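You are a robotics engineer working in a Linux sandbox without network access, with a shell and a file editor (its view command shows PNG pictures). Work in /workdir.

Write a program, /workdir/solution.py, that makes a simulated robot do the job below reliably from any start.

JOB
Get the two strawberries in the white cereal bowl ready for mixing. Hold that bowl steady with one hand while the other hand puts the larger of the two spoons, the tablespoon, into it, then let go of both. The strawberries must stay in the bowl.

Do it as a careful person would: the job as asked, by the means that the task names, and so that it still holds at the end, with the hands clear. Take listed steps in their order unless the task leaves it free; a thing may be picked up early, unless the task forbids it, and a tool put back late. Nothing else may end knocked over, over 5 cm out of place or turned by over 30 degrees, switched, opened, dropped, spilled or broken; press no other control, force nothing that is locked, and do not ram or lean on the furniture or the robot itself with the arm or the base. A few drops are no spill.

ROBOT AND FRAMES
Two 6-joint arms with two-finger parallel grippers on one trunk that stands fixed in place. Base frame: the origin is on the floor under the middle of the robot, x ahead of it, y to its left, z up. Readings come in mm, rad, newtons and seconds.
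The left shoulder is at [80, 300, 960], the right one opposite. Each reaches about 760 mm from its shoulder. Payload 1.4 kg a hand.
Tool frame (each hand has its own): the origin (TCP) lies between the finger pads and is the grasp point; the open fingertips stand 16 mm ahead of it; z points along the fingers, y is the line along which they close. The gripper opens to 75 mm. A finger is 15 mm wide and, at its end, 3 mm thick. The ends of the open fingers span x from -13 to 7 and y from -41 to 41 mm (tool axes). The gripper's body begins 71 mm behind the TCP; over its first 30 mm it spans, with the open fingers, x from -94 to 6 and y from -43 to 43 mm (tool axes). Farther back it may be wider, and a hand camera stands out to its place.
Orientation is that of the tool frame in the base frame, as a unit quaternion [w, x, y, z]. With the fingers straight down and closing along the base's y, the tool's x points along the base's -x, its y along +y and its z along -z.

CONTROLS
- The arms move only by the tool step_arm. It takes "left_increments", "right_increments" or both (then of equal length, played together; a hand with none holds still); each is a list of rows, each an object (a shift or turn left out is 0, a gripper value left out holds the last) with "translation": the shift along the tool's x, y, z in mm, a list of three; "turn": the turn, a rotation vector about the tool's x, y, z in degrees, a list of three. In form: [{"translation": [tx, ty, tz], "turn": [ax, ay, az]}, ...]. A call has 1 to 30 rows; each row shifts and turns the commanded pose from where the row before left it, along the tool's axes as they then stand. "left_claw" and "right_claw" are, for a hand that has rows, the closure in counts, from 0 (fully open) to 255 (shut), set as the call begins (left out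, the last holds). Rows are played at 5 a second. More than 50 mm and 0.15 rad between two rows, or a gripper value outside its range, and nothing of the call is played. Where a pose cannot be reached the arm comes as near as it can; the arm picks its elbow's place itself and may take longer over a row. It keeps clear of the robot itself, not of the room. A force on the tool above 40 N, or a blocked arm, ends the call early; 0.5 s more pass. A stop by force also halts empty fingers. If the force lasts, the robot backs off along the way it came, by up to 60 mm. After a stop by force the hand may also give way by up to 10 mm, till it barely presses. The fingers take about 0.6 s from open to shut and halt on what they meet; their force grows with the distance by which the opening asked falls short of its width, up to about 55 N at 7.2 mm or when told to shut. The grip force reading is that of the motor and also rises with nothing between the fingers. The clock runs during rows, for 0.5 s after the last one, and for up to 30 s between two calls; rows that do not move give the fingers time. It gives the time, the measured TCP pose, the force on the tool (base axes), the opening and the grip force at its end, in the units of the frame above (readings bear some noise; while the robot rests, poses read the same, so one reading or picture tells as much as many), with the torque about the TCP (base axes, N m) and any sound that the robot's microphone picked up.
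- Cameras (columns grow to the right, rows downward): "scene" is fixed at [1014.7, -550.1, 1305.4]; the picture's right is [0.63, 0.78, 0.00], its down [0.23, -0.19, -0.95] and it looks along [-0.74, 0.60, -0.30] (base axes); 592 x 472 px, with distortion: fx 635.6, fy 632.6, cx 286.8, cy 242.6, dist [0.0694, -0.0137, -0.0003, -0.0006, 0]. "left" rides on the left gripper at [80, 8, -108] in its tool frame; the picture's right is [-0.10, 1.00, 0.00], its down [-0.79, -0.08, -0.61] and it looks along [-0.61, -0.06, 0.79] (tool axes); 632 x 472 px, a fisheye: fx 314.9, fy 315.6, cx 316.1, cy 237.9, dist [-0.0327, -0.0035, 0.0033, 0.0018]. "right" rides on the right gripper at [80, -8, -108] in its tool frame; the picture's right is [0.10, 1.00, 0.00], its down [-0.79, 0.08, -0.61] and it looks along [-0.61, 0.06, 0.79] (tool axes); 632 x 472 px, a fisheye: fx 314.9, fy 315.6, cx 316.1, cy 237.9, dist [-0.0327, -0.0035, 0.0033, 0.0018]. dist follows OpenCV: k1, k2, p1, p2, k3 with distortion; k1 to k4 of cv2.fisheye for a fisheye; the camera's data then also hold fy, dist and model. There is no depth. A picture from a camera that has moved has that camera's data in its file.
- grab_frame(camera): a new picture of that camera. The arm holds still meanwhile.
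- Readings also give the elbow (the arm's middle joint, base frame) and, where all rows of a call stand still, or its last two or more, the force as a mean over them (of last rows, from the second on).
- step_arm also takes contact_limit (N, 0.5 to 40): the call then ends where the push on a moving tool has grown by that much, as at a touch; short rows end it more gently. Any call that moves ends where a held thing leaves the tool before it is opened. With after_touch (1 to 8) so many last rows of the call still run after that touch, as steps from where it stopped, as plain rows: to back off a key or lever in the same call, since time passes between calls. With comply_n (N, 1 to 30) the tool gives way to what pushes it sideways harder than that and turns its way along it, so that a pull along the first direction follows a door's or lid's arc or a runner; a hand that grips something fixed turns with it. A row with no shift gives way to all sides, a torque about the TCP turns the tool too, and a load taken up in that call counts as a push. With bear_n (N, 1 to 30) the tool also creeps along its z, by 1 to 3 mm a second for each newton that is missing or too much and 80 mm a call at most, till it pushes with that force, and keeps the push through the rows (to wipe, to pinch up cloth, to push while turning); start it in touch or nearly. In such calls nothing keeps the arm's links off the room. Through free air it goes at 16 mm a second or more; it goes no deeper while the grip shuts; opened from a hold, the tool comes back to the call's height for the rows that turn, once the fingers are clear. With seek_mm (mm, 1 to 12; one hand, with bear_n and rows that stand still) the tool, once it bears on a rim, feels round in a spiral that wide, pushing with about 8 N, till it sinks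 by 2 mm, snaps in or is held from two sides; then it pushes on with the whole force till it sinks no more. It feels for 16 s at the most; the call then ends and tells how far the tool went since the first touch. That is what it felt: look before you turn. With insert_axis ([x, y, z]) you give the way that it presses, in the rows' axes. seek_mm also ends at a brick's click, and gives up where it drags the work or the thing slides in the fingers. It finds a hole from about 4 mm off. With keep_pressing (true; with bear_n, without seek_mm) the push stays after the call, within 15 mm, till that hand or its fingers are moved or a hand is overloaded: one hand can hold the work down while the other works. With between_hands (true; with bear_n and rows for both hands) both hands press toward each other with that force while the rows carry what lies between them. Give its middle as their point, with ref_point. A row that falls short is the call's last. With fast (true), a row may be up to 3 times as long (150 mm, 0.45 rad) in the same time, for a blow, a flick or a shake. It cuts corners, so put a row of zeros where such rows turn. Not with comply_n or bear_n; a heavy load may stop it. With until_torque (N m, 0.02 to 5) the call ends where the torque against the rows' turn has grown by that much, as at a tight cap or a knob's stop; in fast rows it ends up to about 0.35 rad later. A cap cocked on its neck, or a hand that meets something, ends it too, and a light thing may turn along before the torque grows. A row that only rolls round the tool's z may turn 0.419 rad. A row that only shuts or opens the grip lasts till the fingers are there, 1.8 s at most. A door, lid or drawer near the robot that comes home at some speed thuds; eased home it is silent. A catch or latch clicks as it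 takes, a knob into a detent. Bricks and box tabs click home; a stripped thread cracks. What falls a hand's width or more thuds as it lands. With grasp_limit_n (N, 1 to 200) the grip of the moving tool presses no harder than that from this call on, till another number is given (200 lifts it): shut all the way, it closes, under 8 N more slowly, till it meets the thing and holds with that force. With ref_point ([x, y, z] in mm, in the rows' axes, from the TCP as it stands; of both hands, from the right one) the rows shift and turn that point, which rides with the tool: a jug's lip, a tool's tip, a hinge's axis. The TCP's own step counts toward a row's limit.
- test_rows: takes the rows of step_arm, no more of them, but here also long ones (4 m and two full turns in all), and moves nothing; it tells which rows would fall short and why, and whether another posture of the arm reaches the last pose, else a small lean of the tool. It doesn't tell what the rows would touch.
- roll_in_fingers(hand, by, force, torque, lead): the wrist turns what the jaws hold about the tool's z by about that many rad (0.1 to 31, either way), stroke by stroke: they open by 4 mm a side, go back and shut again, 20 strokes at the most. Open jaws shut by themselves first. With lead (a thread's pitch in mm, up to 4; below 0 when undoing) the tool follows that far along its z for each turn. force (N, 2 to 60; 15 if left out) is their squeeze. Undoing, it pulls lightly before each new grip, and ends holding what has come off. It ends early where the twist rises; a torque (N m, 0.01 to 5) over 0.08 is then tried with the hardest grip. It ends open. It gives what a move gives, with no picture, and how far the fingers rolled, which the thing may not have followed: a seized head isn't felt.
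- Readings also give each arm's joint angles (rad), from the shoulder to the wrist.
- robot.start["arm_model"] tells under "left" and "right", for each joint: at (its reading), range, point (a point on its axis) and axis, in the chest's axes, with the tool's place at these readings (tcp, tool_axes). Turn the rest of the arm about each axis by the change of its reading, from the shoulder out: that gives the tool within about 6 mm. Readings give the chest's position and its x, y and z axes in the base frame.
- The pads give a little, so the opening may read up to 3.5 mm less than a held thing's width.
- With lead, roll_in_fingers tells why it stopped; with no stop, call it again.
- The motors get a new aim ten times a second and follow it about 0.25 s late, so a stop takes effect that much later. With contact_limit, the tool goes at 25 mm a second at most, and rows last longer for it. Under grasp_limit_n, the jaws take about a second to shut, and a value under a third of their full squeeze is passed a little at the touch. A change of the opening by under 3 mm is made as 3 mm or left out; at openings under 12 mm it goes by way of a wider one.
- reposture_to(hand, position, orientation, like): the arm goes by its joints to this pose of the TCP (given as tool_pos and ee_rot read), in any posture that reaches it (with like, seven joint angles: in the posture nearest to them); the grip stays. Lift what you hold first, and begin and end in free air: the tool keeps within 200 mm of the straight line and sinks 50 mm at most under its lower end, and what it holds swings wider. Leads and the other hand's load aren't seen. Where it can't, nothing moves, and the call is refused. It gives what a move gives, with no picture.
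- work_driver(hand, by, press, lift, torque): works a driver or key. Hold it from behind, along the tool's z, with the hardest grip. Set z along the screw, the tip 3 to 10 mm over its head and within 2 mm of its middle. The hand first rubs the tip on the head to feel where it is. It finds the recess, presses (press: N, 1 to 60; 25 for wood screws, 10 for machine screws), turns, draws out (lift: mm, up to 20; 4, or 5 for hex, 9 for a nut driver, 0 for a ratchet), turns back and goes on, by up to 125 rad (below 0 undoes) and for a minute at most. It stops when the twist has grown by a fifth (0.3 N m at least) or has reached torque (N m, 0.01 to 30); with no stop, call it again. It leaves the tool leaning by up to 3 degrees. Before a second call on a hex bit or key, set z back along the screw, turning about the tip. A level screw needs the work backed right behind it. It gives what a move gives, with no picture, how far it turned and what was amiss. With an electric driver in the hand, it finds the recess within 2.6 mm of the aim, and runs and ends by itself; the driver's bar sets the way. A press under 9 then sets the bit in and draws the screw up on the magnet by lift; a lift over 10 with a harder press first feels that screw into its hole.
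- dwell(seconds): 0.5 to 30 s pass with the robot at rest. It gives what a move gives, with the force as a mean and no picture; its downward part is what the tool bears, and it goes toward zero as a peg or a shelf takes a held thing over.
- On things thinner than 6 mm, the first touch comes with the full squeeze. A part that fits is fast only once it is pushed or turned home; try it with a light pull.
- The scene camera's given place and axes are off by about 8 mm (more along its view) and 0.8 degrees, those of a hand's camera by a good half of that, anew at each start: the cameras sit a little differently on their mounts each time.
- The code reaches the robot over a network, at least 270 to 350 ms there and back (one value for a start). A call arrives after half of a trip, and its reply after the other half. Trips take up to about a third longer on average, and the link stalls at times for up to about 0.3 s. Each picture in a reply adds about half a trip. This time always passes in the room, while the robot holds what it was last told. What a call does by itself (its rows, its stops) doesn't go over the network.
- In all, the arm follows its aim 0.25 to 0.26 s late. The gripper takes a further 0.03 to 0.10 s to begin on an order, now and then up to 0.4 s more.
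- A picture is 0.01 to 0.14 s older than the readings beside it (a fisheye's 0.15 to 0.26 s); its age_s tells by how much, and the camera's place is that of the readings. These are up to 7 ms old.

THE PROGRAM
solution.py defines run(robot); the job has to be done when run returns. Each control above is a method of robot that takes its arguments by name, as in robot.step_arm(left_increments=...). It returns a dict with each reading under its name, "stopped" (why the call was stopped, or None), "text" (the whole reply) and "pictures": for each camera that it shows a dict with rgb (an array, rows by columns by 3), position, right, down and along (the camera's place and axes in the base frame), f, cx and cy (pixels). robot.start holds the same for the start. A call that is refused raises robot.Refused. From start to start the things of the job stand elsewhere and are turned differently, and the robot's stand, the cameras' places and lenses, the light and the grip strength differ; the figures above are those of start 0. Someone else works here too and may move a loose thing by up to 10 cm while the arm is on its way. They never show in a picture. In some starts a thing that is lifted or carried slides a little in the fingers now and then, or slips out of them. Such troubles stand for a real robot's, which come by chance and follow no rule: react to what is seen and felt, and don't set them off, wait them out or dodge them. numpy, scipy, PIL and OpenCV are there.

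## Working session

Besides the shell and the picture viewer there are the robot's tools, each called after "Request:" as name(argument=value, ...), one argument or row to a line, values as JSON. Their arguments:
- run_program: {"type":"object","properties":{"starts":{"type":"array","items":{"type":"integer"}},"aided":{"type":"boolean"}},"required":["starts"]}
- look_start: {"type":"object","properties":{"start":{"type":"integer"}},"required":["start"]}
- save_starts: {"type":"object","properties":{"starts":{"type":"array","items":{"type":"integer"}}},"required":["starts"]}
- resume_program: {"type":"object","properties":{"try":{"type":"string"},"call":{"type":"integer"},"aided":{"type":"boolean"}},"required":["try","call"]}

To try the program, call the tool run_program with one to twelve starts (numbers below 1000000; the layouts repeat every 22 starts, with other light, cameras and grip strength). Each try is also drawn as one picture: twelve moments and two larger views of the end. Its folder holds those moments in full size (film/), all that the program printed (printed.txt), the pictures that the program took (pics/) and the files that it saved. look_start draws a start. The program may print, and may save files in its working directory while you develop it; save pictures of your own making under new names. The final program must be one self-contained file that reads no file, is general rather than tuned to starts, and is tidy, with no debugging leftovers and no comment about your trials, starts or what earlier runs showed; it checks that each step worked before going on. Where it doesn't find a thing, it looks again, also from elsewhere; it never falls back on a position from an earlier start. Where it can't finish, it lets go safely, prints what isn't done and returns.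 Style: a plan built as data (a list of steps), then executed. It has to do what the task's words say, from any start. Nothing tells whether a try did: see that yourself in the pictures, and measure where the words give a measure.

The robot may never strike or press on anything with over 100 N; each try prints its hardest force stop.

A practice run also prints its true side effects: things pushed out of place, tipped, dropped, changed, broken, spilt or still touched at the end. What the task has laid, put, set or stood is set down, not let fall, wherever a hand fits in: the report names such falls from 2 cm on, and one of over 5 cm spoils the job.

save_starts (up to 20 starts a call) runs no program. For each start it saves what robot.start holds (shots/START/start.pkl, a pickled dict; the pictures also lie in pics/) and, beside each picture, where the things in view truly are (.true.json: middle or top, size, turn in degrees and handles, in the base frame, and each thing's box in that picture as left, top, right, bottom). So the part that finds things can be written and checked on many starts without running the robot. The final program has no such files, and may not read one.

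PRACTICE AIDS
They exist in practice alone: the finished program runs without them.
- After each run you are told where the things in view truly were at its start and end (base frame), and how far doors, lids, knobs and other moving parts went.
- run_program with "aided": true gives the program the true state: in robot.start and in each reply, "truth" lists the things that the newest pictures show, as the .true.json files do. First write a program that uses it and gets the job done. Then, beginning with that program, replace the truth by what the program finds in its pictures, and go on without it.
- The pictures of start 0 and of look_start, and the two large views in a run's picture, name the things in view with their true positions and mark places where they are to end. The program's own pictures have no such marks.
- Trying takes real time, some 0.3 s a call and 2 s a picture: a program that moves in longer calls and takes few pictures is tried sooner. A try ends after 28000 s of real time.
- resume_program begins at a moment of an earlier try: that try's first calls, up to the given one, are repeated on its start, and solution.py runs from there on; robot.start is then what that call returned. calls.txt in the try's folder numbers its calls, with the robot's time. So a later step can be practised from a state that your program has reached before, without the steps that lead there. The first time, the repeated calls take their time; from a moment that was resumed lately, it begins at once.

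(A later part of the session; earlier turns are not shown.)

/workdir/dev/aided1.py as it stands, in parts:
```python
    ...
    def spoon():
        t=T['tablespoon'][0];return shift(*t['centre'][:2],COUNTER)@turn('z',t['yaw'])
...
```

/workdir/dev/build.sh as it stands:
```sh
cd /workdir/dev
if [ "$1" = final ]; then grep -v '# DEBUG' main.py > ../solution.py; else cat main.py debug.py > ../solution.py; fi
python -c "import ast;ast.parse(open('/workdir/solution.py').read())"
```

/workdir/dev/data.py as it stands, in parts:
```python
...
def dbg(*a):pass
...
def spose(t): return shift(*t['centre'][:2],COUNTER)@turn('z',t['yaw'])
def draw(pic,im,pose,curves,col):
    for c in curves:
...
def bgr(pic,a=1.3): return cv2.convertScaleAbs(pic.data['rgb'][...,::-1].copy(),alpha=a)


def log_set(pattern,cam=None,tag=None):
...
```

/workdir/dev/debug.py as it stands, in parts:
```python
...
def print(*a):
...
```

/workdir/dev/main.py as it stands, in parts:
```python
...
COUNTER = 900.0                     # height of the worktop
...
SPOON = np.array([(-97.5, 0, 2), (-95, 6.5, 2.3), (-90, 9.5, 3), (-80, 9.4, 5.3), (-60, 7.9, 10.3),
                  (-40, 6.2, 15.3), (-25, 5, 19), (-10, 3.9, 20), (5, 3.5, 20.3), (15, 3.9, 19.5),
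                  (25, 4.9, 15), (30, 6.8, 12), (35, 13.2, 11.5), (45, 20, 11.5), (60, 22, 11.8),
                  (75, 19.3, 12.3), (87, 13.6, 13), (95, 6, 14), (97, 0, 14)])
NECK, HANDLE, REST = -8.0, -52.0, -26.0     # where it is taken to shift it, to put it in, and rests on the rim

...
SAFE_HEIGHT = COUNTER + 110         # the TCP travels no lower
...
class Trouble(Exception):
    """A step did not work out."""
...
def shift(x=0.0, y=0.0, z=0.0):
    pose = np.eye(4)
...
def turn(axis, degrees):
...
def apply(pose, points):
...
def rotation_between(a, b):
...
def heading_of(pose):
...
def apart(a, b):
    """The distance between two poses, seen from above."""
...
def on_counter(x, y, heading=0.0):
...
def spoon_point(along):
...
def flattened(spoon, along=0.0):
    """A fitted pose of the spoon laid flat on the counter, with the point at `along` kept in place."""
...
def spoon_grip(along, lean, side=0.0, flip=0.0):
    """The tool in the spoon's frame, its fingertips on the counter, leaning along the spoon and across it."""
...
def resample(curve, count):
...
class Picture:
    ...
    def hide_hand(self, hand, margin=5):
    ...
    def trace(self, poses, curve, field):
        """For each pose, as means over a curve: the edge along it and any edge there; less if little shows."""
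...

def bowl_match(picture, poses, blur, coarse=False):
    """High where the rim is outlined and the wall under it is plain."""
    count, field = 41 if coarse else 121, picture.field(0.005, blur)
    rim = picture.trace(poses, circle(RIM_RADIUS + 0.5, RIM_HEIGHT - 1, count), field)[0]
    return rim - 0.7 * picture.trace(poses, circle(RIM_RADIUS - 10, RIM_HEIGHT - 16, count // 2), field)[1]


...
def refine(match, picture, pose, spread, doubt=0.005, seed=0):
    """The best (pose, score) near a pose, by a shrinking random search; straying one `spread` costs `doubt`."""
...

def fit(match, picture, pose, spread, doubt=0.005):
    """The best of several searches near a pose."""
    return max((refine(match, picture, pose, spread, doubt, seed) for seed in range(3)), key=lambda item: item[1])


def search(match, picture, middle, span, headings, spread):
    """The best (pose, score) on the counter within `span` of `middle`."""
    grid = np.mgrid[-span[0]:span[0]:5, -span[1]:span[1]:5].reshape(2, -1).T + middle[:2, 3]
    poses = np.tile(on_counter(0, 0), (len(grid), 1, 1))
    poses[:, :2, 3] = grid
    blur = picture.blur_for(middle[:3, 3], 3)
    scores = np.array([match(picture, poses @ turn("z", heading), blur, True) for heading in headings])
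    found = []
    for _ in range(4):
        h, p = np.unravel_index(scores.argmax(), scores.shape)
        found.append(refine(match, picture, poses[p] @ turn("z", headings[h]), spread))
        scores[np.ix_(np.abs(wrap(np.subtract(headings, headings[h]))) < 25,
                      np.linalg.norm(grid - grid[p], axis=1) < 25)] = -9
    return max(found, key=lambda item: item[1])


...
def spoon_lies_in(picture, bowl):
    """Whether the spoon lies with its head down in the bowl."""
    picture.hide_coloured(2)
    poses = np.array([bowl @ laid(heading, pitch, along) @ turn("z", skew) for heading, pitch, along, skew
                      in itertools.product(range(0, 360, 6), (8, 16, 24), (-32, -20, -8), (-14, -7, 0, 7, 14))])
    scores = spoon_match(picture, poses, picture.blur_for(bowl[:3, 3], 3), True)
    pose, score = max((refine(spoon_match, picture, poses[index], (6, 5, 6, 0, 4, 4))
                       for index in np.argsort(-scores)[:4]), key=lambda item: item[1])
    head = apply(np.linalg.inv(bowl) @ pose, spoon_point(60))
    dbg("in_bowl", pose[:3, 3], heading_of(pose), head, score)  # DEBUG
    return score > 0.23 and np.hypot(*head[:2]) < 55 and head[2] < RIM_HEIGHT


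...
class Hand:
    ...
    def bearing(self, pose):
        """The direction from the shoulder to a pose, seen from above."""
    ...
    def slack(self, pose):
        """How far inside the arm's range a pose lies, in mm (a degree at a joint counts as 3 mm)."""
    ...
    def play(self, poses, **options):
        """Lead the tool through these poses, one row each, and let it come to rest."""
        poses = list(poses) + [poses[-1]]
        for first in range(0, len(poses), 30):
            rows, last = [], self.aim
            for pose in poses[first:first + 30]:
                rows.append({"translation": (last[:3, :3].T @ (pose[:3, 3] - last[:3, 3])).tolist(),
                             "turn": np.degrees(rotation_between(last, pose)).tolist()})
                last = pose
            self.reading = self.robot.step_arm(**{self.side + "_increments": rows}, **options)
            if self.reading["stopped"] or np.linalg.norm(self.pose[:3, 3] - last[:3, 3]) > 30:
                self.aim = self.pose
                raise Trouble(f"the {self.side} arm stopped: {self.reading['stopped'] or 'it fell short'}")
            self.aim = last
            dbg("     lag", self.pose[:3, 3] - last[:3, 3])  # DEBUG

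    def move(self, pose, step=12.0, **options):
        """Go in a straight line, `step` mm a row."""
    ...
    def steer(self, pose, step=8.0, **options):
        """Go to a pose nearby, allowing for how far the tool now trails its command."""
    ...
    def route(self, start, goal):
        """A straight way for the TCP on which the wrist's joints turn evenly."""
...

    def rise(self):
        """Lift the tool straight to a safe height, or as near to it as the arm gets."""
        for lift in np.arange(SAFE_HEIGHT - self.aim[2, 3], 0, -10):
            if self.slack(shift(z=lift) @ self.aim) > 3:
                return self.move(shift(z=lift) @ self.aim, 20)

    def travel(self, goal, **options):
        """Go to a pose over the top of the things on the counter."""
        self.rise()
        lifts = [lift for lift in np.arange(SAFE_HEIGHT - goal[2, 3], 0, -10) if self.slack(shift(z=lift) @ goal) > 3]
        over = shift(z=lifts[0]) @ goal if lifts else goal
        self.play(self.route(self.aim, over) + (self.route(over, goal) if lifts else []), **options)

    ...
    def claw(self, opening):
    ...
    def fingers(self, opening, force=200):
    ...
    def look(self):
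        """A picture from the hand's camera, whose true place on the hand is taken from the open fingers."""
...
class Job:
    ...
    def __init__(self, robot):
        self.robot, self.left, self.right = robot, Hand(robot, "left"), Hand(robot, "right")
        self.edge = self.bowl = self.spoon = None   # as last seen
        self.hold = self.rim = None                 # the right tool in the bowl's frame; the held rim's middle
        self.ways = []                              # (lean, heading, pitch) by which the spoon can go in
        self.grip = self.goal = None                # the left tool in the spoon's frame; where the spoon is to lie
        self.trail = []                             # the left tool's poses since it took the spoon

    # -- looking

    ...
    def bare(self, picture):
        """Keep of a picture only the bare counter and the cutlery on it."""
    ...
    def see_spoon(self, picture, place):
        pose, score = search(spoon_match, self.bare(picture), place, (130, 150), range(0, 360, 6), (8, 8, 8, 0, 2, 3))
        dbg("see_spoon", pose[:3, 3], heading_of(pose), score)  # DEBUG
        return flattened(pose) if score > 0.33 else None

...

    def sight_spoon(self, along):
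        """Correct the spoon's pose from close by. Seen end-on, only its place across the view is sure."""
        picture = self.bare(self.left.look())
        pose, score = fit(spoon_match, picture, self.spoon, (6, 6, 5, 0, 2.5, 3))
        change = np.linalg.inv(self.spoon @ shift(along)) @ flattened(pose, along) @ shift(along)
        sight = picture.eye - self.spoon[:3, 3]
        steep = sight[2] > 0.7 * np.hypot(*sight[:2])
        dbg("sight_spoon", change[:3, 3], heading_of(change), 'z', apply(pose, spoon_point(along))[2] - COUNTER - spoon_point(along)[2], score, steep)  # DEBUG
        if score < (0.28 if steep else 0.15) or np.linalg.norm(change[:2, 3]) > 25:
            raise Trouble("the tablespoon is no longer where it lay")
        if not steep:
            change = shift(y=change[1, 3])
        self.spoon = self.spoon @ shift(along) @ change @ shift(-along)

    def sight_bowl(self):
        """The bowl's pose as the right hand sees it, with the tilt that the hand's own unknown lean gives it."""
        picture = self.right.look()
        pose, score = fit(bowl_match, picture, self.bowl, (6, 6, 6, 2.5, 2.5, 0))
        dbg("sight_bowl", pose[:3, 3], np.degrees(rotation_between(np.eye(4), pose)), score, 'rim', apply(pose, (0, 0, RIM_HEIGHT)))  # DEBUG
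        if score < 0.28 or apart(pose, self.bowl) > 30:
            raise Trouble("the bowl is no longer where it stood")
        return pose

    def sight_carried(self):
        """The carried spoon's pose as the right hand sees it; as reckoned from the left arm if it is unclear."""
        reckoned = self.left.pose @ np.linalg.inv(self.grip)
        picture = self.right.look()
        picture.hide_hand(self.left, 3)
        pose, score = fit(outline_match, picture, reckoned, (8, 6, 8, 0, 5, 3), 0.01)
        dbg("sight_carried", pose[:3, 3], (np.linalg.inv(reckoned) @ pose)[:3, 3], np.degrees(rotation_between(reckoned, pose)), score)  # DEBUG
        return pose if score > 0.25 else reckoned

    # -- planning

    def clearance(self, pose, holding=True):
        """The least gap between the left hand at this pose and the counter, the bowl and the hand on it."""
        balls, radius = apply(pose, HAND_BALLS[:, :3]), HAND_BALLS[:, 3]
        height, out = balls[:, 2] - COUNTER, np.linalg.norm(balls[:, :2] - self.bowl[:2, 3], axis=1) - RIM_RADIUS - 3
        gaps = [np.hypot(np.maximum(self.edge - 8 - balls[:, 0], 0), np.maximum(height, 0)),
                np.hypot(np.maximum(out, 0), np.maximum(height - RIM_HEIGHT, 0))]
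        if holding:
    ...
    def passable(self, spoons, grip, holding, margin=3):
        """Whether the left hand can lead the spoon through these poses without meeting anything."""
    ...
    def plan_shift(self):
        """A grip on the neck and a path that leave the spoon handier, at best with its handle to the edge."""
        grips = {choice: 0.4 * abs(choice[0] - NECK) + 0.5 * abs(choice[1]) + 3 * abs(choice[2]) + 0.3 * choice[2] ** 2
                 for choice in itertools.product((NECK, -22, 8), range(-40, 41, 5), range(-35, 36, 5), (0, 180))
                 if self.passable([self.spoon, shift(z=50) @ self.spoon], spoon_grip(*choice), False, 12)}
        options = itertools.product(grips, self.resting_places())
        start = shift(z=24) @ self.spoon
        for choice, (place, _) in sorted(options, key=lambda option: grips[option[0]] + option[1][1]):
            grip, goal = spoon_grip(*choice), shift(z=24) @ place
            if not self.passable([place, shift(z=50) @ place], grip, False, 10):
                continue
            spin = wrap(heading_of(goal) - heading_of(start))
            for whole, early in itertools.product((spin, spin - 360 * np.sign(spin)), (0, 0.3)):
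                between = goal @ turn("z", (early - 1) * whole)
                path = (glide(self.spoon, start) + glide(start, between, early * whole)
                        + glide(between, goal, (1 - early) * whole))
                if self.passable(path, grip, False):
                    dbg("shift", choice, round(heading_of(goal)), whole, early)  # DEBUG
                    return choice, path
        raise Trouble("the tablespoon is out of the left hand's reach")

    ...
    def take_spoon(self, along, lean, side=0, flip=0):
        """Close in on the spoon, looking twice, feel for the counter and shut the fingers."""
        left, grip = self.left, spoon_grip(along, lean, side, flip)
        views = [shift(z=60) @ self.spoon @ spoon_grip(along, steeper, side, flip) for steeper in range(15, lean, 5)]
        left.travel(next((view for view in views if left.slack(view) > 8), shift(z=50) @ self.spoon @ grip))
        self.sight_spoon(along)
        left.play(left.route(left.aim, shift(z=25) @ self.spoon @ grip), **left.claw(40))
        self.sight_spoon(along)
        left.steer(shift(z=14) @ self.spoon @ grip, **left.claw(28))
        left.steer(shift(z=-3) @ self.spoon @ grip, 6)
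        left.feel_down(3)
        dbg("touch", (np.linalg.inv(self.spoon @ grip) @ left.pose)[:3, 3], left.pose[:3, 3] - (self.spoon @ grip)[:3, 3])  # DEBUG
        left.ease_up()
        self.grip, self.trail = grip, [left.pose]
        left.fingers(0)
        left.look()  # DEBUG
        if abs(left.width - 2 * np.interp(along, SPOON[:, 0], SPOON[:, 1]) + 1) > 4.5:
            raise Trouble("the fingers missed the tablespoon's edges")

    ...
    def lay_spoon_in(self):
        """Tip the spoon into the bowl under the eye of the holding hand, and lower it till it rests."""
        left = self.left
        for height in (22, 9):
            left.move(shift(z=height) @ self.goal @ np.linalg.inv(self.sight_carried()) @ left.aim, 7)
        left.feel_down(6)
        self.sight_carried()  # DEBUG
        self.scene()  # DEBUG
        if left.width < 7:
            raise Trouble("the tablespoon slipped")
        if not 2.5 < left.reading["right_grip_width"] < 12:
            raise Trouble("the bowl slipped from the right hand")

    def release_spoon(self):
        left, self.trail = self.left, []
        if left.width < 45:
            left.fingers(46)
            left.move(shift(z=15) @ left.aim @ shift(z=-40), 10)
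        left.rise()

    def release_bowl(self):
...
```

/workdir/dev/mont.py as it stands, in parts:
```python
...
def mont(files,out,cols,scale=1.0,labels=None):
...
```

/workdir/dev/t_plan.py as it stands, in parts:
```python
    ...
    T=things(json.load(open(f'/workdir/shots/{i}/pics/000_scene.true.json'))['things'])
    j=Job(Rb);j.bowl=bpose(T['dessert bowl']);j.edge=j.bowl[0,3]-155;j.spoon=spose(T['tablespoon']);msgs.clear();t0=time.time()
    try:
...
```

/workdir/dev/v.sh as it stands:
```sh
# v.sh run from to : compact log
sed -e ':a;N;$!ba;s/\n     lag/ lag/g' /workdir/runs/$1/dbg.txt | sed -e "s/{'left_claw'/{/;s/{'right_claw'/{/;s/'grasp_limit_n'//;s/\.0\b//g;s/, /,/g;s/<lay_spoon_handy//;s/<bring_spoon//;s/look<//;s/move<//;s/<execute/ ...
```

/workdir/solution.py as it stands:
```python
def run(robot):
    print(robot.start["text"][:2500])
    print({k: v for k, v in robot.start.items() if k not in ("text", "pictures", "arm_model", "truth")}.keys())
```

```bash
cd /workdir/dev && bash v.sh 009_start107 | grep -B17 "missed" | cut -c1-150; grep -h "^sight_carried\|^in_bowl\|^check" ../runs/009_*/dbg.txt; python showlog.py ../runs/009_start90 24,25,26 0.8 3; bash v.sh 009_start90 | grep -B1 "^sight_carried"| cut -c1-150
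```

```text
way (72,-47,20)
  c107 t216 l n12 [495.1,137.5,981.4] F [-0.9,0.9,0] w 74.6   travel  lag [-0.22,0.17,4.39]
  c108 pic 36 left sight_spoon | spoon [541,154,910] y25 t4 |  bowl [613,-202,935] y-107 t2
sight_spoon [0.14,-2.07,0] 0.25 z -6.4 0.56 True
  c109 t222 l n18 [497.4,135.3,941.6] F [-1.7,1.1,1.6] w 39.6  {: 119} take_spoon  lag [1.06,-0.23,5.95]
  c110 pic 37 left sight_spoon | spoon [541,154,910] y25 t4 |  bowl [613,-202,935] y-107 t2
sight_spoon [-0.39,16.15,0] -0.55 z -8.78 0.2 False
  c111 t225 l n4 [487.4,148.2,921.5] F [0.7,0,1.9] w 27.5  {: 160} steer  lag [-0.87,-2.1,2.8]
  c112 t227 l n4 [494.1,145.8,920.1] F [-1.1,-1.7,2.5] w 27.5   steer  lag [3.9,-6.38,15.25]
  c113 t228 l n3 [496.5,144.3,919.2] F [0,-1.3,4.9] w 27.5   feel_down  lag [6.3,-7.88,19.35]
touch [-9.35,-8.32,1.12] [7.17,-5.78,8.55]
  c114 t230 l n3 [496.2,144.5,919.5] F [-0.4,-0.6,-0.6] w 27.5   ease_up  lag [6,-7.68,12.65]
  c115 t231 l n2 [495.8,144.9,919.8] F [0.4,-0.9,-0.5] w 27.5   ease_up  lag [5.6,-7.28,9.95]
  c116 t232 l n2 [493.9,146.3,920.4] F [-0.1,-0.4,0.4] w 27.5   ease_up  lag [3.7,-5.88,7.55]
  c117 t234 l n2 [493.2,146.8,920.5] F [0.3,-0.3,-1.3] w 27.5   ease_up  lag [3,-5.38,4.65]
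  c118 t236 l n8 [490.8,149.9,918.4] F [-0.3,-1.3,-1.2] w 0  {: 255,: 200} fingers  lag [0.6,-2.28,2.55]
  c119 pic 38 left take_spoon | spoon [542,154,910] y24 t4 |  bowl [613,-202,935] y-107 t2
PRINT Could not bring the tablespoon over the bowl: the fingers missed the tablespoon's edges.
sight_carried [487.53, -102.37, 997.4] [-1.07, 4.02, 1.13] [-0.0, -1.19, 1.03] 0.37
sight_carried [485.35, -105.69, 981.89] [-2.99, 3.44, 3.21] [-0.0, -0.48, 1.33] 0.4
sight_carried [482.57, -103.73, 959.62] [-6.79, 1.43, 5.18] [0.0, -1.04, 1.1] 0.44
check [511.11, -144.7, 909.73] 0.57 504.61
in_bowl [489.04, -101.62, 953.85] -60.5 [7.89, -9.81, 37.52] 0.44
sight_carried [588.17, -169.36, 1005.36] [2.44, -4.44, 5.57] [-0.0, 1.35, -2.46] 0.37
sight_carried [593.7, -161.63, 972.23] [3.54, 0.45, 4.32] [-0.0, 2.21, -0.32] 0.29
sight_carried [591.88, -165.92, 948.89] [4.2, 0.51, 3.42] [-0.0, 2.29, -1.43] 0.28
check [614.4, -199.18, 907.05] 0.59 264.91
in_bowl [575.96, -164.7, 949.21] -59.05 [-6.61, -15.87, 28.3] 0.29
sight_carried [587.95, -62.79, 995.57] [4.03, 1.13, -2.72] [0.0, -3.94, -0.1] 0.23
sight_carried [587.9, -65.64, 990.57] [-0.2, 0.65, 14.16] [-0.0, -3.74, 0.54] 0.18
sight_carried [588.12, -54.61, 949.13] [-10.48, 4.91, -6.57] [-0.0, -2.18, 0.66] 0.29
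check [609.03, -103.1, 905.55] 0.62 295.61
in_bowl [587.54, -52.55, 950.94] -61.5 [7.38, -3.17, 40.94] 0.55
sight_carried [469.75, -29.46, 987.6] [-17.32, 4.94, -10.81] [-0.0, -2.3, 3.1] 0.36
sight_carried [470.09, -50.46, 967.65] [-9.97, -0.35, -11.93] [-0.0, -0.26, 1.8] 0.22
sight_carried [473.16, -46.44, 949.25] [-5.52, 0.56, -5.33] [-0.0, -1.69, 1.73] 0.16
sight_carried [483.34, -40.32, 992.53] [-13.53, 4.16, -5.63] [-0.0, 0.64, 2.0] 0.33
sight_carried [479.45, -47.43, 969.55] [-16.64, 1.33, -13.74] [0.0, 3.14, 1.9] 0.36
sight_carried [482.7, -55.27, 955.87] [-14.9, 0.78, -5.71] [-0.0, 0.64, 0.21] 0.35
sight_carried [463.61, -36.69, 989.55] [-17.18, 2.12, -9.94] [0.0, 1.63, 0.62] 0.3
sight_carried [473.22, -57.71, 954.91] [-8.51, -1.27, -17.79] [0.0, 2.19, 1.78] 0.31
sight_carried [471.16, -49.86, 945.29] [-13.24, -2.33, -11.34] [-0.0, 0.48, 0.53] 0.36
check [506.15, -98.31, 901.7] 0.6 249.52
in_bowl [483.46, -53.51, 945.61] -58.33 [8.52, -7.13, 35.63] 0.48
sight_carried [481.78, -108.88, 990.11] [10.18, 3.62, -5.33] [-0.0, 0.86, 1.26] 0.39
sight_carried [467.01, -107.82, 970.78] [10.49, -3.61, -2.85] [-0.0, 1.67, 0.14] 0.35
sight_carried [471.51, -105.71, 943.59] [11.18, -4.11, -1.96] [-0.0, 1.4, -1.51] 0.4
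check [506.49, -148.7, 896.47] 0.66 262.23
in_bowl [473.71, -109.02, 943.5] -56.66 [0.64, -10.75, 38.13] 0.4
sight_carried [432.63, -103.01, 980.39] [-1.58, 4.28, -17.3] [0.0, 2.77, 1.74] 0.34
sight_carried [423.13, -105.15, 969.67] [-2.75, -1.04, -11.25] [0.0, 5.87, -0.13] 0.31
sight_carried [424.19, -108.22, 939.19] [-1.13, -4.99, -13.15] [0.0, 3.63, 1.41] 0.36
check [452.22, -158.49, 893.83] 0.66 346.75
in_bowl [422.98, -112.68, 940.56] -62.07 [-0.55, -8.07, 43.12] 0.47
  c71 pic 24 right sight_carried<lay_spoon_in | spoon [472,-34,996] y-60 t6 |  bowl [500,-100,934] y-91 t0
sight_carried [469.75,-29.46,987.6] [-17.32,4.94,-10.81] [-0,-2.3,3.1] 0.36
--
  c73 pic 25 right sight_carried<lay_spoon_in | spoon [474,-50,975] y-62 t20 |  bowl [500,-100,934] y-91 t0
sight_carried [470.09,-50.46,967.65] [-9.97,-0.35,-11.93] [-0,-0.26,1.8] 0.22
--
  c78 pic 26 right sight_carried<lay_spoon_in | spoon [476,-44,958] y-60 t16 |  bowl [500,-100,934] y-91 t0
sight_carried [473.16,-46.44,949.25] [-5.52,0.56,-5.33] [-0,-1.69,1.73] 0.16
```

View /workdir/dev/m0.png

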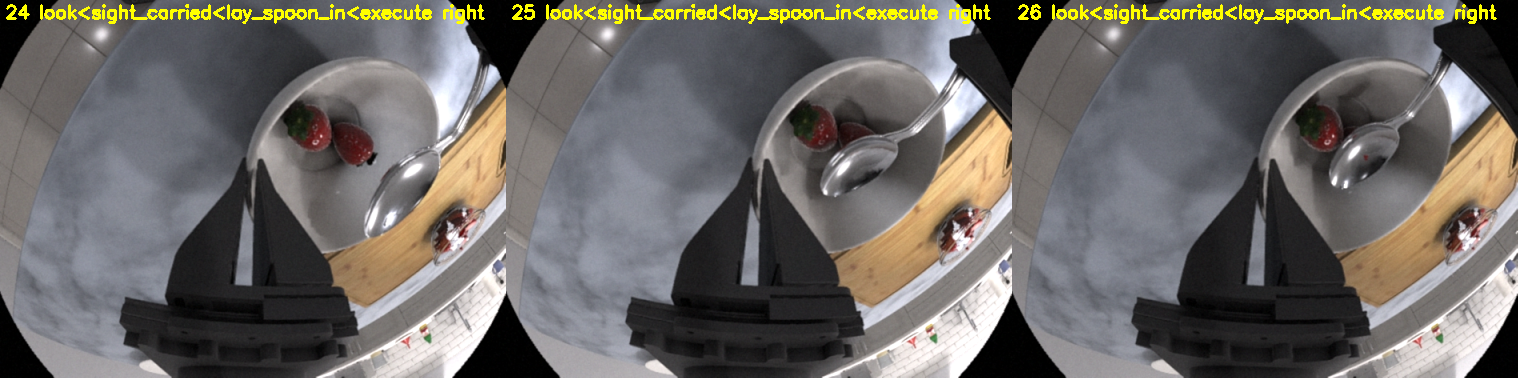

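```bash
cd /workdir/dev && cat > t_end.py <<'E'
from data import *
from mont import *
import re,sys
HC=[resample(SPOON[:8],33)*(1,s,1) for s in (1,-1)]
def handle_match(picture,poses,blur):
    field=picture.field(0.1,blur)
    return np.mean([picture.trace(poses,c,field)[0] for c in HC],axis=0)
ims=[];lab=[]
for name,p,T in log_set(sys.argv[1],('left',),'sight_spoon'):
    if 'tablespoon' not in T or T['tablespoon']['tilt']>30: continue
    sp=spose(T['tablespoon']);sight=p.eye-sp[:3,3]
    if sight[2]>0.7*np.hypot(*sight[:2]): continue
    # prior: spoon under the hand as aimed
    loc=np.linalg.inv(sp)@p.P; lean=np.degrees(np.arctan2(loc[0,2],-loc[2,2]))
    hd=np.degrees(np.arctan2(p.P[1,2],p.P[0,2]))
    prior=on_counter(*p.P[:2,3],hd)@shift(52)
    out=[];im=bgr(p)
    for m,col in ((spoon_match,(0,0,255)),(outline_match,(255,0,0)),(handle_match,(0,255,0))):
        pose,s=fit(m,p,prior,(6,6,5,0,2.5,3))
        ch=np.linalg.inv(prior@shift(-52))@flattened(pose,-52)@shift(-52)
        s0=fit(m,p,prior@shift(0,45),(6,6,5,0,2.5,3))[1]
        out.append('y%5.1f s%.2f (%.2f)'%(ch[1,3],s,s0))
        if m is handle_match: draw(p,im,pose,HC,col)
    print(name,'lean %.0f'%lean,' | '.join(out))
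    ims.append(im[40:300,180:460]);lab.append(name[4:])
mont(ims[:18],'m0.png',6,1,lab)
E
python t_end.py '00[89]_*'
```

```text
008_start71:9 lean 41 y -3.8 s0.41 (-0.00) | y -3.8 s0.37 (0.05) | y -4.3 s0.55 (0.00)
009_start102:16 lean 47 y -2.0 s0.39 (-0.01) | y -2.2 s0.36 (0.02) | y -2.7 s0.54 (0.02)
009_start107:29 lean 72 y 19.5 s0.33 (0.26) | y -9.0 s0.44 (0.41) | y  0.3 s0.43 (0.53)
009_start107:37 lean 72 y 19.9 s0.32 (0.26) | y -6.1 s0.43 (0.39) | y -1.6 s0.45 (0.53)
009_start107:46 lean 72 y 11.8 s0.38 (0.14) | y -4.4 s0.42 (0.33) | y -1.1 s0.50 (0.38)
009_start88:15 lean 62 y -1.3 s0.15 (0.22) | y -2.5 s0.30 (0.41) | y -3.1 s0.53 (0.37)
009_start88:23 lean 62 y -0.7 s0.18 (0.20) | y -2.7 s0.31 (0.38) | y -2.6 s0.54 (0.38)
009_start88:31 lean 62 y -1.2 s0.17 (0.20) | y -2.7 s0.32 (0.38) | y -3.4 s0.54 (0.38)
009_start88:39 lean 65 y 11.0 s0.12 (0.19) | y -2.8 s0.29 (0.41) | y -3.2 s0.49 (0.55)
009_start90:20 lean 45 y  0.1 s0.28 (0.01) | y -0.3 s0.26 (0.05) | y -1.5 s0.49 (-0.00)
009_start92:15 lean 44 y -0.1 s0.32 (-0.02) | y  0.6 s0.32 (0.01) | y  0.4 s0.58 (0.00)
009_start95:15 lean 44 y  2.2 s0.25 (-0.01) | y  1.4 s0.30 (0.03) | y  1.5 s0.52 (0.02)
009_start97:15 lean 50 y  4.6 s0.48 (0.15) | y  3.4 s0.33 (0.18) | y  3.0 s0.44 (0.02)
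009_start99:15 lean 44 y  0.6 s0.41 (0.00) | y  0.6 s0.34 (0.04) | y -1.1 s0.50 (-0.00)
```

View /workdir/dev/m0.png

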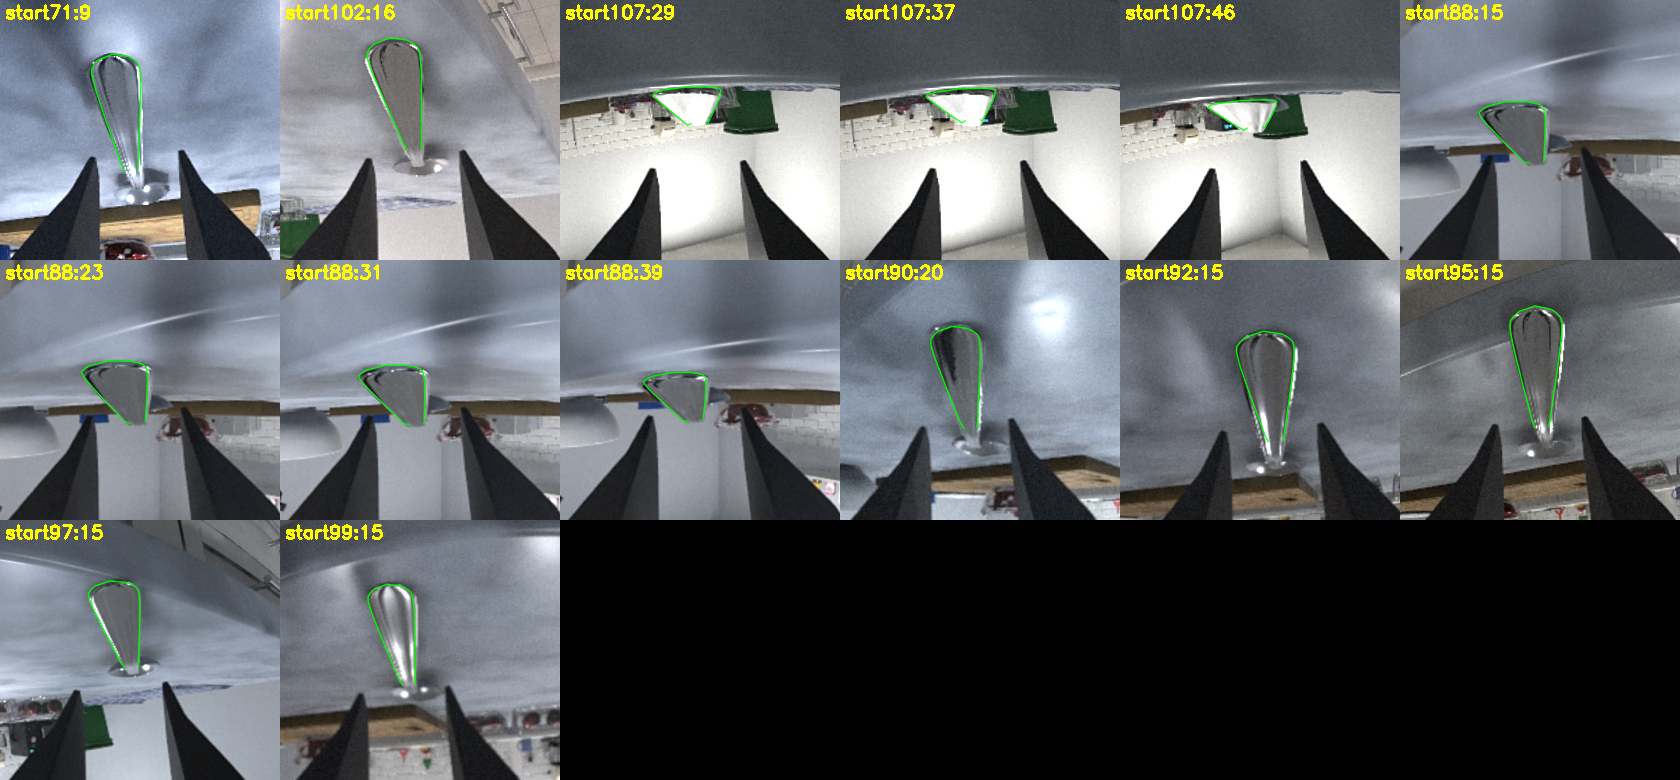

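```bash
cd /workdir/dev && python - <<'E'
s=open('main.py').read()
def rep(a,b,n=1):
    global s
    assert s.count(a)==n,(s.count(a),a)
    s=s.replace(a,b)
rep("NECK, HANDLE, REST = -8.0, -52.0, -26.0 ","NECK, HANDLE, REST = -15.0, -52.0, -27.0")
rep("(NECK, -22, 8)","(NECK, NECK - 14)")
rep('''def bowl_match(''','''def handle_match(picture, poses, blur):
    """The same for the handle alone, which hides the head when it is seen end-on."""
    field = picture.field(0.1, blur)
    return np.mean([picture.trace(poses, resample(SPOON[:8], 33) * (1, side, 1), field)[0] for side in (1, -1)], axis=0)


def bowl_match(''')
a=s.index("def fit(");b=s.index("def search(")
s=s[:a]+'''def fit(match, picture, pose, spread, doubt=0.005):
    """The best of several searches near a pose."""
    return max((refine(match, picture, pose, spread, doubt, seed) for seed in range(3)), key=lambda item: item[1])


def fit_spoon(match, picture, pose, spread, doubt=0.005):
    """As fit, for a spoon that may also be upside down; the pose is that of an upright one in its place."""
    upright = fit(match, picture, pose, spread, doubt)
    overturn = shift(z=21) @ turn("y", 2.7) @ turn("x", 180)
    overturned, score = fit(match, picture, pose @ overturn, spread, doubt)
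    dbg("   lies", upright[1], score)  # DEBUG
    return (overturned @ np.linalg.inv(overturn), score) if score > upright[1] + 0.04 else upright


'''+s[b:]
rep('''        dbg("see_spoon",''','''        pose, score = fit_spoon(spoon_match, picture, flattened(pose), (8, 8, 6, 0, 2, 3))
        dbg("see_spoon",''')
a=s.index("    def sight_spoon(");b=s.index("    def sight_bowl(")
s=s[:a]+'''    def sight_spoon(self, along):
        """Correct the spoon's pose from close by. Seen end-on, only its place across the view is sure."""
        picture, spread = self.left.look(), (6, 6, 5, 0, 2.5, 3)
        sight = picture.eye - self.spoon[:3, 3]
        steep = sight[2] > 0.7 * np.hypot(*sight[:2])
        if steep:
            pose, score = fit_spoon(spoon_match, self.bare(picture), self.spoon, spread)
        else:
            pose, score = fit_spoon(handle_match, picture, self.spoon, spread)
        change = np.linalg.inv(self.spoon @ shift(along)) @ flattened(pose, along) @ shift(along)
        dbg("sight_spoon", change[:3, 3], heading_of(change), 'z', apply(pose, spoon_point(along))[2] - COUNTER - spoon_point(along)[2], score, steep)  # DEBUG
        if steep and score > 0.26 and np.linalg.norm(change[:2, 3]) < 25:
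            self.spoon = self.spoon @ shift(along) @ change @ shift(-along)
        elif steep:
            raise Trouble("the tablespoon is no longer where it lay")
        elif score > 0.33 and abs(change[1, 3]) < 12:
            self.spoon = self.spoon @ shift(y=change[1, 3])

'''+s[b:]
a=s.index("    def sight_carried(");b=s.index("    # -- planning")
s=s[:a]+'''    def sight_carried(self):
        """Learn from the right hand's camera how the spoon lies in the left hand."""
        reckoned = self.left.pose @ np.linalg.inv(self.grip)
        picture = self.right.look()
        picture.hide_hand(self.left, 3)
        pose, score = fit_spoon(outline_match, picture, reckoned, (8, 6, 8, 0, 5, 3), 0.01)
        dbg("sight_carried", pose[:3, 3], (np.linalg.inv(reckoned) @ pose)[:3, 3], np.degrees(rotation_between(reckoned, pose)), score)  # DEBUG
        if score > 0.2:
            self.grip = np.linalg.inv(pose) @ self.left.pose

'''+s[b:]
rep('''            left.move(shift(z=height) @ self.goal @ np.linalg.inv(self.sight_carried()) @ left.aim, 7)
''','''            self.sight_carried()
            left.move(shift(z=height) @ self.goal @ self.grip @ np.linalg.inv(left.pose) @ left.aim, 7)
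''')
rep('''    pose, score = max((refine(spoon_match, picture, poses[index], (6, 5, 6, 0, 4, 4))
''','''    pose, score = max((fit_spoon(spoon_match, picture, poses[index], (6, 5, 6, 0, 4, 4))
''')
rep("np.argsort(-scores)[:4]), key","np.argsort(-scores)[:2]), key")
rep('''            if self.reading["stopped"] or np.linalg.norm(self.pose[:3, 3] - last[:3, 3]) > 30:
''','''            short = "out of reach" in self.reading["text"] or np.linalg.norm(self.pose[:3, 3] - last[:3, 3]) > 30
            if self.reading["stopped"] or short:
''')
a=s.index("    def rise(");b=s.index("    def travel(")
s=s[:a]+'''    def rise(self, least=0):
        """Lift the tool straight to a safe height, leaning it outward or lifting it less if the arm needs that."""
        swing = shift(*self.aim[:3, 3]) @ turn("z", self.bearing(self.aim))
        lifts = np.arange(max(SAFE_HEIGHT - self.aim[2, 3], least), 0, -10)
        for lift, tilt in itertools.product(lifts, range(0, 25, 3)):
            pose = shift(z=lift) @ swing @ turn("y", -tilt) @ np.linalg.inv(swing) @ self.aim
            if self.slack(pose) > 10:
                return self.move(pose, 16)

'''+s[b:]
rep('''            left.fingers(46)
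            left.move(shift(z=15) @ left.aim @ shift(z=-40), 10)
        left.rise()
''','''            left.fingers(46)
            left.rise(55)
        left.rise()
''')
a=s.index("        left, grip = self.left, spoon_grip(along, lean, side, flip)");b=s.index("        left.steer(shift(z=-3) @ self.spoon")
s=s[:a]+'''        left, grip = self.left, spoon_grip(along, lean, side, flip)

        def view(height, steepest):
            poses = [shift(z=height) @ self.spoon @ spoon_grip(along, angle, side, flip)
                     for angle in range(steepest, lean, 3)]
            return next((pose for pose in poses if left.slack(pose) > 8), shift(z=height) @ self.spoon @ grip)

        left.travel(view(50, 15))
        self.sight_spoon(along)
        left.play(left.route(left.aim, view(25, 48)), **left.claw(40))
        self.sight_spoon(along)
        left.steer(shift(z=16) @ self.spoon @ grip, 10, **left.claw(28))
'''+s[b:]
open('main.py','w').write(s)
E
python t_plan.py | cut -c1-170; cat > t_flip.py <<'E'
from data import *
import data,sys,time
msgs=[]
data.dbg=lambda *a:msgs.append(a)
for name,p,T in log_set(sys.argv[1],('left',),'find_spoon,sight_spoon'):
    if 'tablespoon' not in T or T['tablespoon']['centre'][2]>915: continue
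    sp=spose(T['tablespoon']);sight=p.eye-sp[:3,3]
    if int(name.split(':')[1])>24 or apart(sp,p.P)>130: continue
    steep=sight[2]>0.7*np.hypot(*sight[:2]);msgs.clear();t0=time.time()
    pose,s=fit_spoon(spoon_match if steep else handle_match,p,sp,(8,8,6,0,2,3))
    print(name,p.tag[5:16],'tilt',T['tablespoon']['tilt'],steep,np.round(msgs[0][1:],2),(np.linalg.inv(sp)@pose)[:3,3].round(1),round(time.time()-t0,1))
E
python t_flip.py '008_start77'; python t_flip.py '009_start89';python t_flip.py '009_start9[57]'
```

```text
0 [600.0, -100.0] [513.0, 151.0] -126.0 (-135, 20, 0) [(60, -52, 20)] [((-15.0, 10, 10, 0), -40, 86, 0.3)] (60, -52, 20) 0.3
1 [500.0, -150.0] [532.0, 95.0] -137.0 (-135, 0, 0) [(51, -57, 20)] [((-15.0, -5, 10, 0), -40, 97, 0.3)] (51, -57, 20) 0.3
2 [500.0, -100.0] [468.0, 227.0] -129.0 (-135, 0, 0) [(45, -62, 20)] [((-15.0, -5, 0, 0), -50, 79, 0)] (45, -62, 20) 0.2
3 [500.0, -50.0] [472.0, 190.0] -65.0 (-135, 0, 0) [(42, -62, 20)] [] (42, -62, 20) 0.0
4 [500.0, -100.0] [518.0, 73.0] 39.0 (-135, 0, 0) [(45, -62, 20)] [((-15.0, 40, 0, 0), -10, -49, 0)] (45, -62, 20) 0.2
5 [500.0, -50.0] [494.0, 200.0] -16.0 (-135, 0, 0) [(42, -62, 20)] [] (42, -62, 20) 0.0
6 [450.0, -150.0] [510.0, 81.0] -89.0 (-135, 0, 0) [(45, -62, 20)] [] (45, -62, 20) 0.0
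7 [500.0, -100.0] [473.0, 105.0] -136.0 (-135, 0, 0) [(45, -62, 20)] [((-15.0, 5, 5, 0), -10, 126, 0.3)] (45, -62, 20) 0.2
8 [450.0, -150.0] [385.0, 180.0] -82.0 (-135, 0, 0) [(45, -62, 20)] [] (45, -62, 20) 0.0
9 [500.0, -150.0] [431.0, 180.0] 170.0 (-135, 0, 0) [(51, -57, 20)] [((-15.0, -5, 0, 180), 50, -120, 0)] (51, -57, 20) 0.2
10 [500.0, -150.0] [459.0, 51.0] -10.0 (-135, 0, 0) [(51, -57, 20)] [] (51, -57, 20) 0.1
11 [450.0, -150.0] [379.0, 148.0] 78.0 (-135, 0, 0) [(45, -62, 20)] [((-15.0, 0, 0, 0), -10, -88, 0)] (45, -62, 20) 0.2
12 [550.0, -100.0] [470.0, 188.0] 18.0 (-135, 5, 0) [(54, -62, 20)] [] (54, -62, 20) 0.1
13 [500.0, -50.0] [482.0, 137.0] 54.0 (-135, 0, 0) [(42, -62, 20)] [] (30, -52, 14) 0.0
14 [500.0, -150.0] [488.0, 67.0] 172.0 (-135, 0, 0) [(51, -57, 20)] [((-15.0, -25, 0, 180), -90, 98, 0)] (45, -62, 14) 0.3
15 [500.0, -50.0] [420.0, 220.0] 174.0 (-135, 0, 0) [(42, -62, 20)] [((-15.0, -5, 0, 180), -70, 116, 0)] (42, -62, 20) 0.3
16 [500.0, -100.0] [422.0, 202.0] -62.0 (-135, 0, 0) [(45, -62, 20)] [] (45, -62, 20) 0.0
17 [500.0, -150.0] [433.0, 124.0] -88.0 (-135, 0, 0) [(51, -57, 20)] [] (45, -62, 14) 0.1
18 [500.0, -100.0] [456.0, 232.0] -152.0 (-135, 0, 0) [(45, -62, 20)] [((-15.0, -5, 0, 180), 50, -158, 0)] (45, -62, 20) 0.2
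19 [600.0, -200.0] [550.0, 121.0] 101.0 (-135, 15, 0) [(72, -52, 20)] [((-15.0, -25, 0, 0), 90, -11, 0), ((-29.0, 10, -5, 0), 40, -50, 0)] (72, -52, 20) 0.6
20 [550.0, -50.0] [481.0, 121.0] -30.0 (-140, 5, 0) [(48, -57, 20)] [] (48, -57, 20) 0.1
21 [500.0, -100.0] [418.0, 117.0] -48.0 (-135, 0, 0) [(45, -62, 20)] [] (45, -62, 20) 0.0
008_start77:4 locate<find tilt 4 True [0.39 0.28] [ 0.4  4.9 -2.6] 0.8
008_start77:5 sight_spoon tilt 4 True [0.52 0.54] [-1.1  2.5 -3.6] 0.8
008_start77:6 sight_spoon tilt 4 True [0.49 0.51] [-1.2  2.  -4. ] 0.9
008_start77:10 locate<find tilt 168 True [0.44 0.47] [ -4.8  -4.7 -12.1] 0.8
008_start77:14 sight_spoon tilt 168 True [0.35 0.4 ] [ 4.6 -2.7 -8. ] 0.8
008_start77:15 sight_spoon tilt 168 False [0.08 0.3 ] [ 0.8 -0.8  6.8] 0.3
009_start89:4 locate<find tilt 4 True [0.5  0.28] [-8.8  3.6  3.4] 0.8
009_start89:5 sight_spoon tilt 3 True [0.35 0.28] [ 2.6  2.6 -4.1] 0.9
009_start89:8 locate<find tilt 4 True [0.41 0.27] [-7.7  3.6  1.9] 0.8
009_start89:9 locate<find tilt 4 True [0.49 0.26] [-7.7  3.1 -3.1] 0.8
009_start89:10 sight_spoon tilt 4 True [0.5  0.48] [-0.9  4.4 -3.6] 0.9
009_start89:11 sight_spoon tilt 4 True [0.42 0.4 ] [ 8.6  5.8 -5.7] 0.9
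009_start89:15 locate<find tilt 167 True [0.26 0.38] [ 2.3 12.7 -2.5] 0.8
009_start89:17 locate<find tilt 167 True [0.28 0.38] [ 1.4 12.  -3.3] 0.8
009_start89:18 locate<find tilt 167 True [0.29 0.43] [ 6.7 13.4 -3.9] 0.8
009_start89:20 locate<find tilt 167 True [0.31 0.39] [ -2.4  10.6 -11.4] 0.8
009_start89:21 locate<find tilt 167 True [0.11 0.13] [ 1.6  3.  -3.3] 0.8
009_start89:23 locate<find tilt 167 True [0.29 0.24] [-6.7  9.1 -9.1] 0.8
009_start95:4 locate<find tilt 4 True [0.48 0.3 ] [5.5 9.  4.5] 0.8
009_start95:5 sight_spoon tilt 4 True [0.54 0.53] [3.4 0.1 0.8] 0.9
009_start95:6 sight_spoon tilt 4 True [0.49 0.46] [ 4.7 -2.  -1.6] 0.9
009_start95:10 locate<find tilt 4 True [0.48 0.51] [ 9.2 -2.8  1.4] 0.8
009_start95:14 sight_spoon tilt 4 True [0.44 0.39] [ 5.1 -1.1  1.6] 0.8
009_start95:15 sight_spoon tilt 4 False [0.52 0.42] [ 5.  -3.2  2.9] 0.3
009_start97:4 locate<find tilt 4 True [0.49 0.29] [ 7.3  5.1 -6.9] 0.8
009_start97:5 sight_spoon tilt 4 True [0.49 0.36] [ 4.5  0.8 -3.1] 0.8
009_start97:6 sight_spoon tilt 4 True [0.48 0.31] [ 2.5 -0.8 -3.1] 0.9
009_start97:10 locate<find tilt 4 True [0.45 0.32] [-7.7  1.1 -7.9] 0.8
009_start97:14 sight_spoon tilt 4 True [0.41 0.41] [  2.7   4.  -12.2] 0.8
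009_start97:15 sight_spoon tilt 4 False [0.45 0.33] [ 10.7   5.5 -10.6] 0.3
```

```bash
cd /workdir/dev && python - <<'E'
s=open('main.py').read()
def rep(a,b,n=1):
    global s
    assert s.count(a)==n,(s.count(a),a)
    s=s.replace(a,b)
rep("if score > 0.33 else None","if score > 0.31 else None")
rep('''        grips = {choice: 0.4 * abs(choice[0] - NECK) + 0.5 * abs(choice[1]) + 3 * abs(choice[2]) + 0.3 * choice[2] ** 2
                 for choice in itertools.product((NECK, NECK - 14), range(-40, 41, 5), range(-35, 36, 5), (0, 180))
                 if self.passable([self.spoon, shift(z=50) @ self.spoon], spoon_grip(*choice), False, 12)}
''','''        first, grips = HANDLE if self.missed else NECK, {}
        for choice in itertools.product((first, first - 14), range(-40, 41, 5), range(-35, 36, 5), (0, 180)):
            along, lean, side, _ = choice
            if self.passable([self.spoon, shift(z=50) @ self.spoon], spoon_grip(*choice), False, 12):
                grips[choice] = 0.4 * (first - along) + 0.5 * abs(lean) + 3 * abs(side) + 0.3 * side ** 2
''')
rep('''        """A grip on the neck and a path''','''        """A grip and a path''')
rep('''        if abs(left.width - 2 * np.interp(along, SPOON[:, 0], SPOON[:, 1]) + 1) > 4.5:
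            raise''','''        self.missed = abs(left.width - 2 * np.interp(along, SPOON[:, 0], SPOON[:, 1]) + 1) > 4.5
        if self.missed:
            raise''')
rep('''        self.trail = []                             # the left tool's poses since it took the spoon
''','''        self.trail = []                             # the left tool's poses since it took the spoon
        self.missed = False                         # whether the last grasp at the spoon failed
''')
open('main.py','w').write(s)
E
sed 's/j=Job(Rb);/j=Job(Rb);j.missed=True;/' t_plan.py > t_plan2.py; python t_plan2.py | cut -c1-190 | grep '(('; bash build.sh
cat > sumry.py <<'E'
import sys,glob,re
for d in sorted(glob.glob('/workdir/runs/'+sys.argv[1]+'_start*'),key=lambda s:int(s.split('start')[1])):
    L=open(d+'/dbg.txt').read().split('\n');out=[]
    for i,l in enumerate(L):
        if l.startswith('shift') or l.startswith('way '): out.append(l.replace('.0','').replace(', ',','))
        if 'fingers<take_spoon' in l:
            t=[x for x in L[i:i+4] if '| spoon' in x]
            out.append('w'+re.search(r' w ([0-9.]+)',l)[1]+(' t'+re.search(r'spoon \[.*?\] y\S+ t(\d+)',t[0])[1] if t else ''))
        if l.startswith('sight_spoon'): out.append('s%s%s'%(l.split()[-2],l.split()[-1][0]))
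        if l.startswith('see_spoon'): out.append('S'+l.split()[-1])
        if l.startswith('sight_carried'): out.append('c'+l.split()[-1])
        if l.startswith('in_bowl'): out.append('in'+l.split()[-1])
        if l.startswith('check'): out.append('ck'+'/'.join(l.split()[-2:]))
        if l.startswith('PRINT'): out.append('!'+l[6:].split(':')[-1][:28] if 'Done' not in l else 'DONE')
    t=[l for l in L if '| spoon' in l and 'bowl [' in l]
    m=lambda l:[[float(x) for x in g.split(',')] for g in re.findall(r'\[(.*?)\]',l)[-2:]]
    e=''
    if t:
        (s,b),(_,b0)=m(t[-1]),m(t[0]); e='END rel (%d,%d) z%d %s bowl moved (%d,%d) %s'%(s[0]-b[0],s[1]-b[1],s[2],re.search(r'spoon \[.*?\] y\S+ (t\d+)',t[-1])[1],b[0]-b0[0],b[1]-b0[1],t[-1].split()[-2])
    n=int(d.split('start')[1]);print(n,'L%d'%(n%22),' '.join(out),e)
E
```

```text
0 [600.0, -100.0] [513.0, 151.0] -126.0 (-135, 20, 0) [(60, -52, 20)] [((-52.0, 5, 10, 0), -30, 96, 0.3)] (60, -52, 20) 0.3
1 [500.0, -150.0] [532.0, 95.0] -137.0 (-135, 0, 0) [(51, -57, 20)] [((-52.0, -10, 10, 0), -40, 97, 0.3)] (51, -57, 20) 0.2
2 [500.0, -100.0] [468.0, 227.0] -129.0 (-135, 0, 0) [(45, -62, 20)] [((-52.0, -10, 0, 180), 50, -181, 0)] (45, -62, 20) 0.2
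4 [500.0, -100.0] [518.0, 73.0] 39.0 (-135, 0, 0) [(45, -62, 20)] [((-52.0, 25, -5, 0), -10, -49, 0)] (45, -62, 20) 0.2
7 [500.0, -100.0] [473.0, 105.0] -136.0 (-135, 0, 0) [(45, -62, 20)] [((-52.0, 0, 5, 0), -10, 126, 0.3)] (45, -62, 20) 0.2
9 [500.0, -150.0] [431.0, 180.0] 170.0 (-135, 0, 0) [(51, -57, 20)] [((-52.0, -10, 0, 180), 50, -120, 0)] (51, -57, 20) 0.2
11 [450.0, -150.0] [379.0, 148.0] 78.0 (-135, 0, 0) [(45, -62, 20)] [((-52.0, 0, 0, 0), -10, -88, 0)] (45, -62, 20) 0.3
14 [500.0, -150.0] [488.0, 67.0] 172.0 (-135, 0, 0) [(51, -57, 20)] [((-52.0, -30, 0, 180), -90, 98, 0)] (45, -62, 14) 0.3
15 [500.0, -50.0] [420.0, 220.0] 174.0 (-135, 0, 0) [(42, -62, 20)] [((-52.0, -5, 5, 180), 50, -124, 0)] (42, -62, 20) 0.2
18 [500.0, -100.0] [456.0, 232.0] -152.0 (-135, 0, 0) [(45, -62, 20)] [((-52.0, -10, 0, 180), 50, -158, 0)] (45, -62, 20) 0.2
19 [600.0, -200.0] [550.0, 121.0] 101.0 (-135, 15, 0) [(72, -52, 20)] [((-52.0, -40, -5, 180), 80, -21, 0), ((-52.0, 15, -5, 0), -10, -90, 0.3)] (72, -52, 20) 0.5
```

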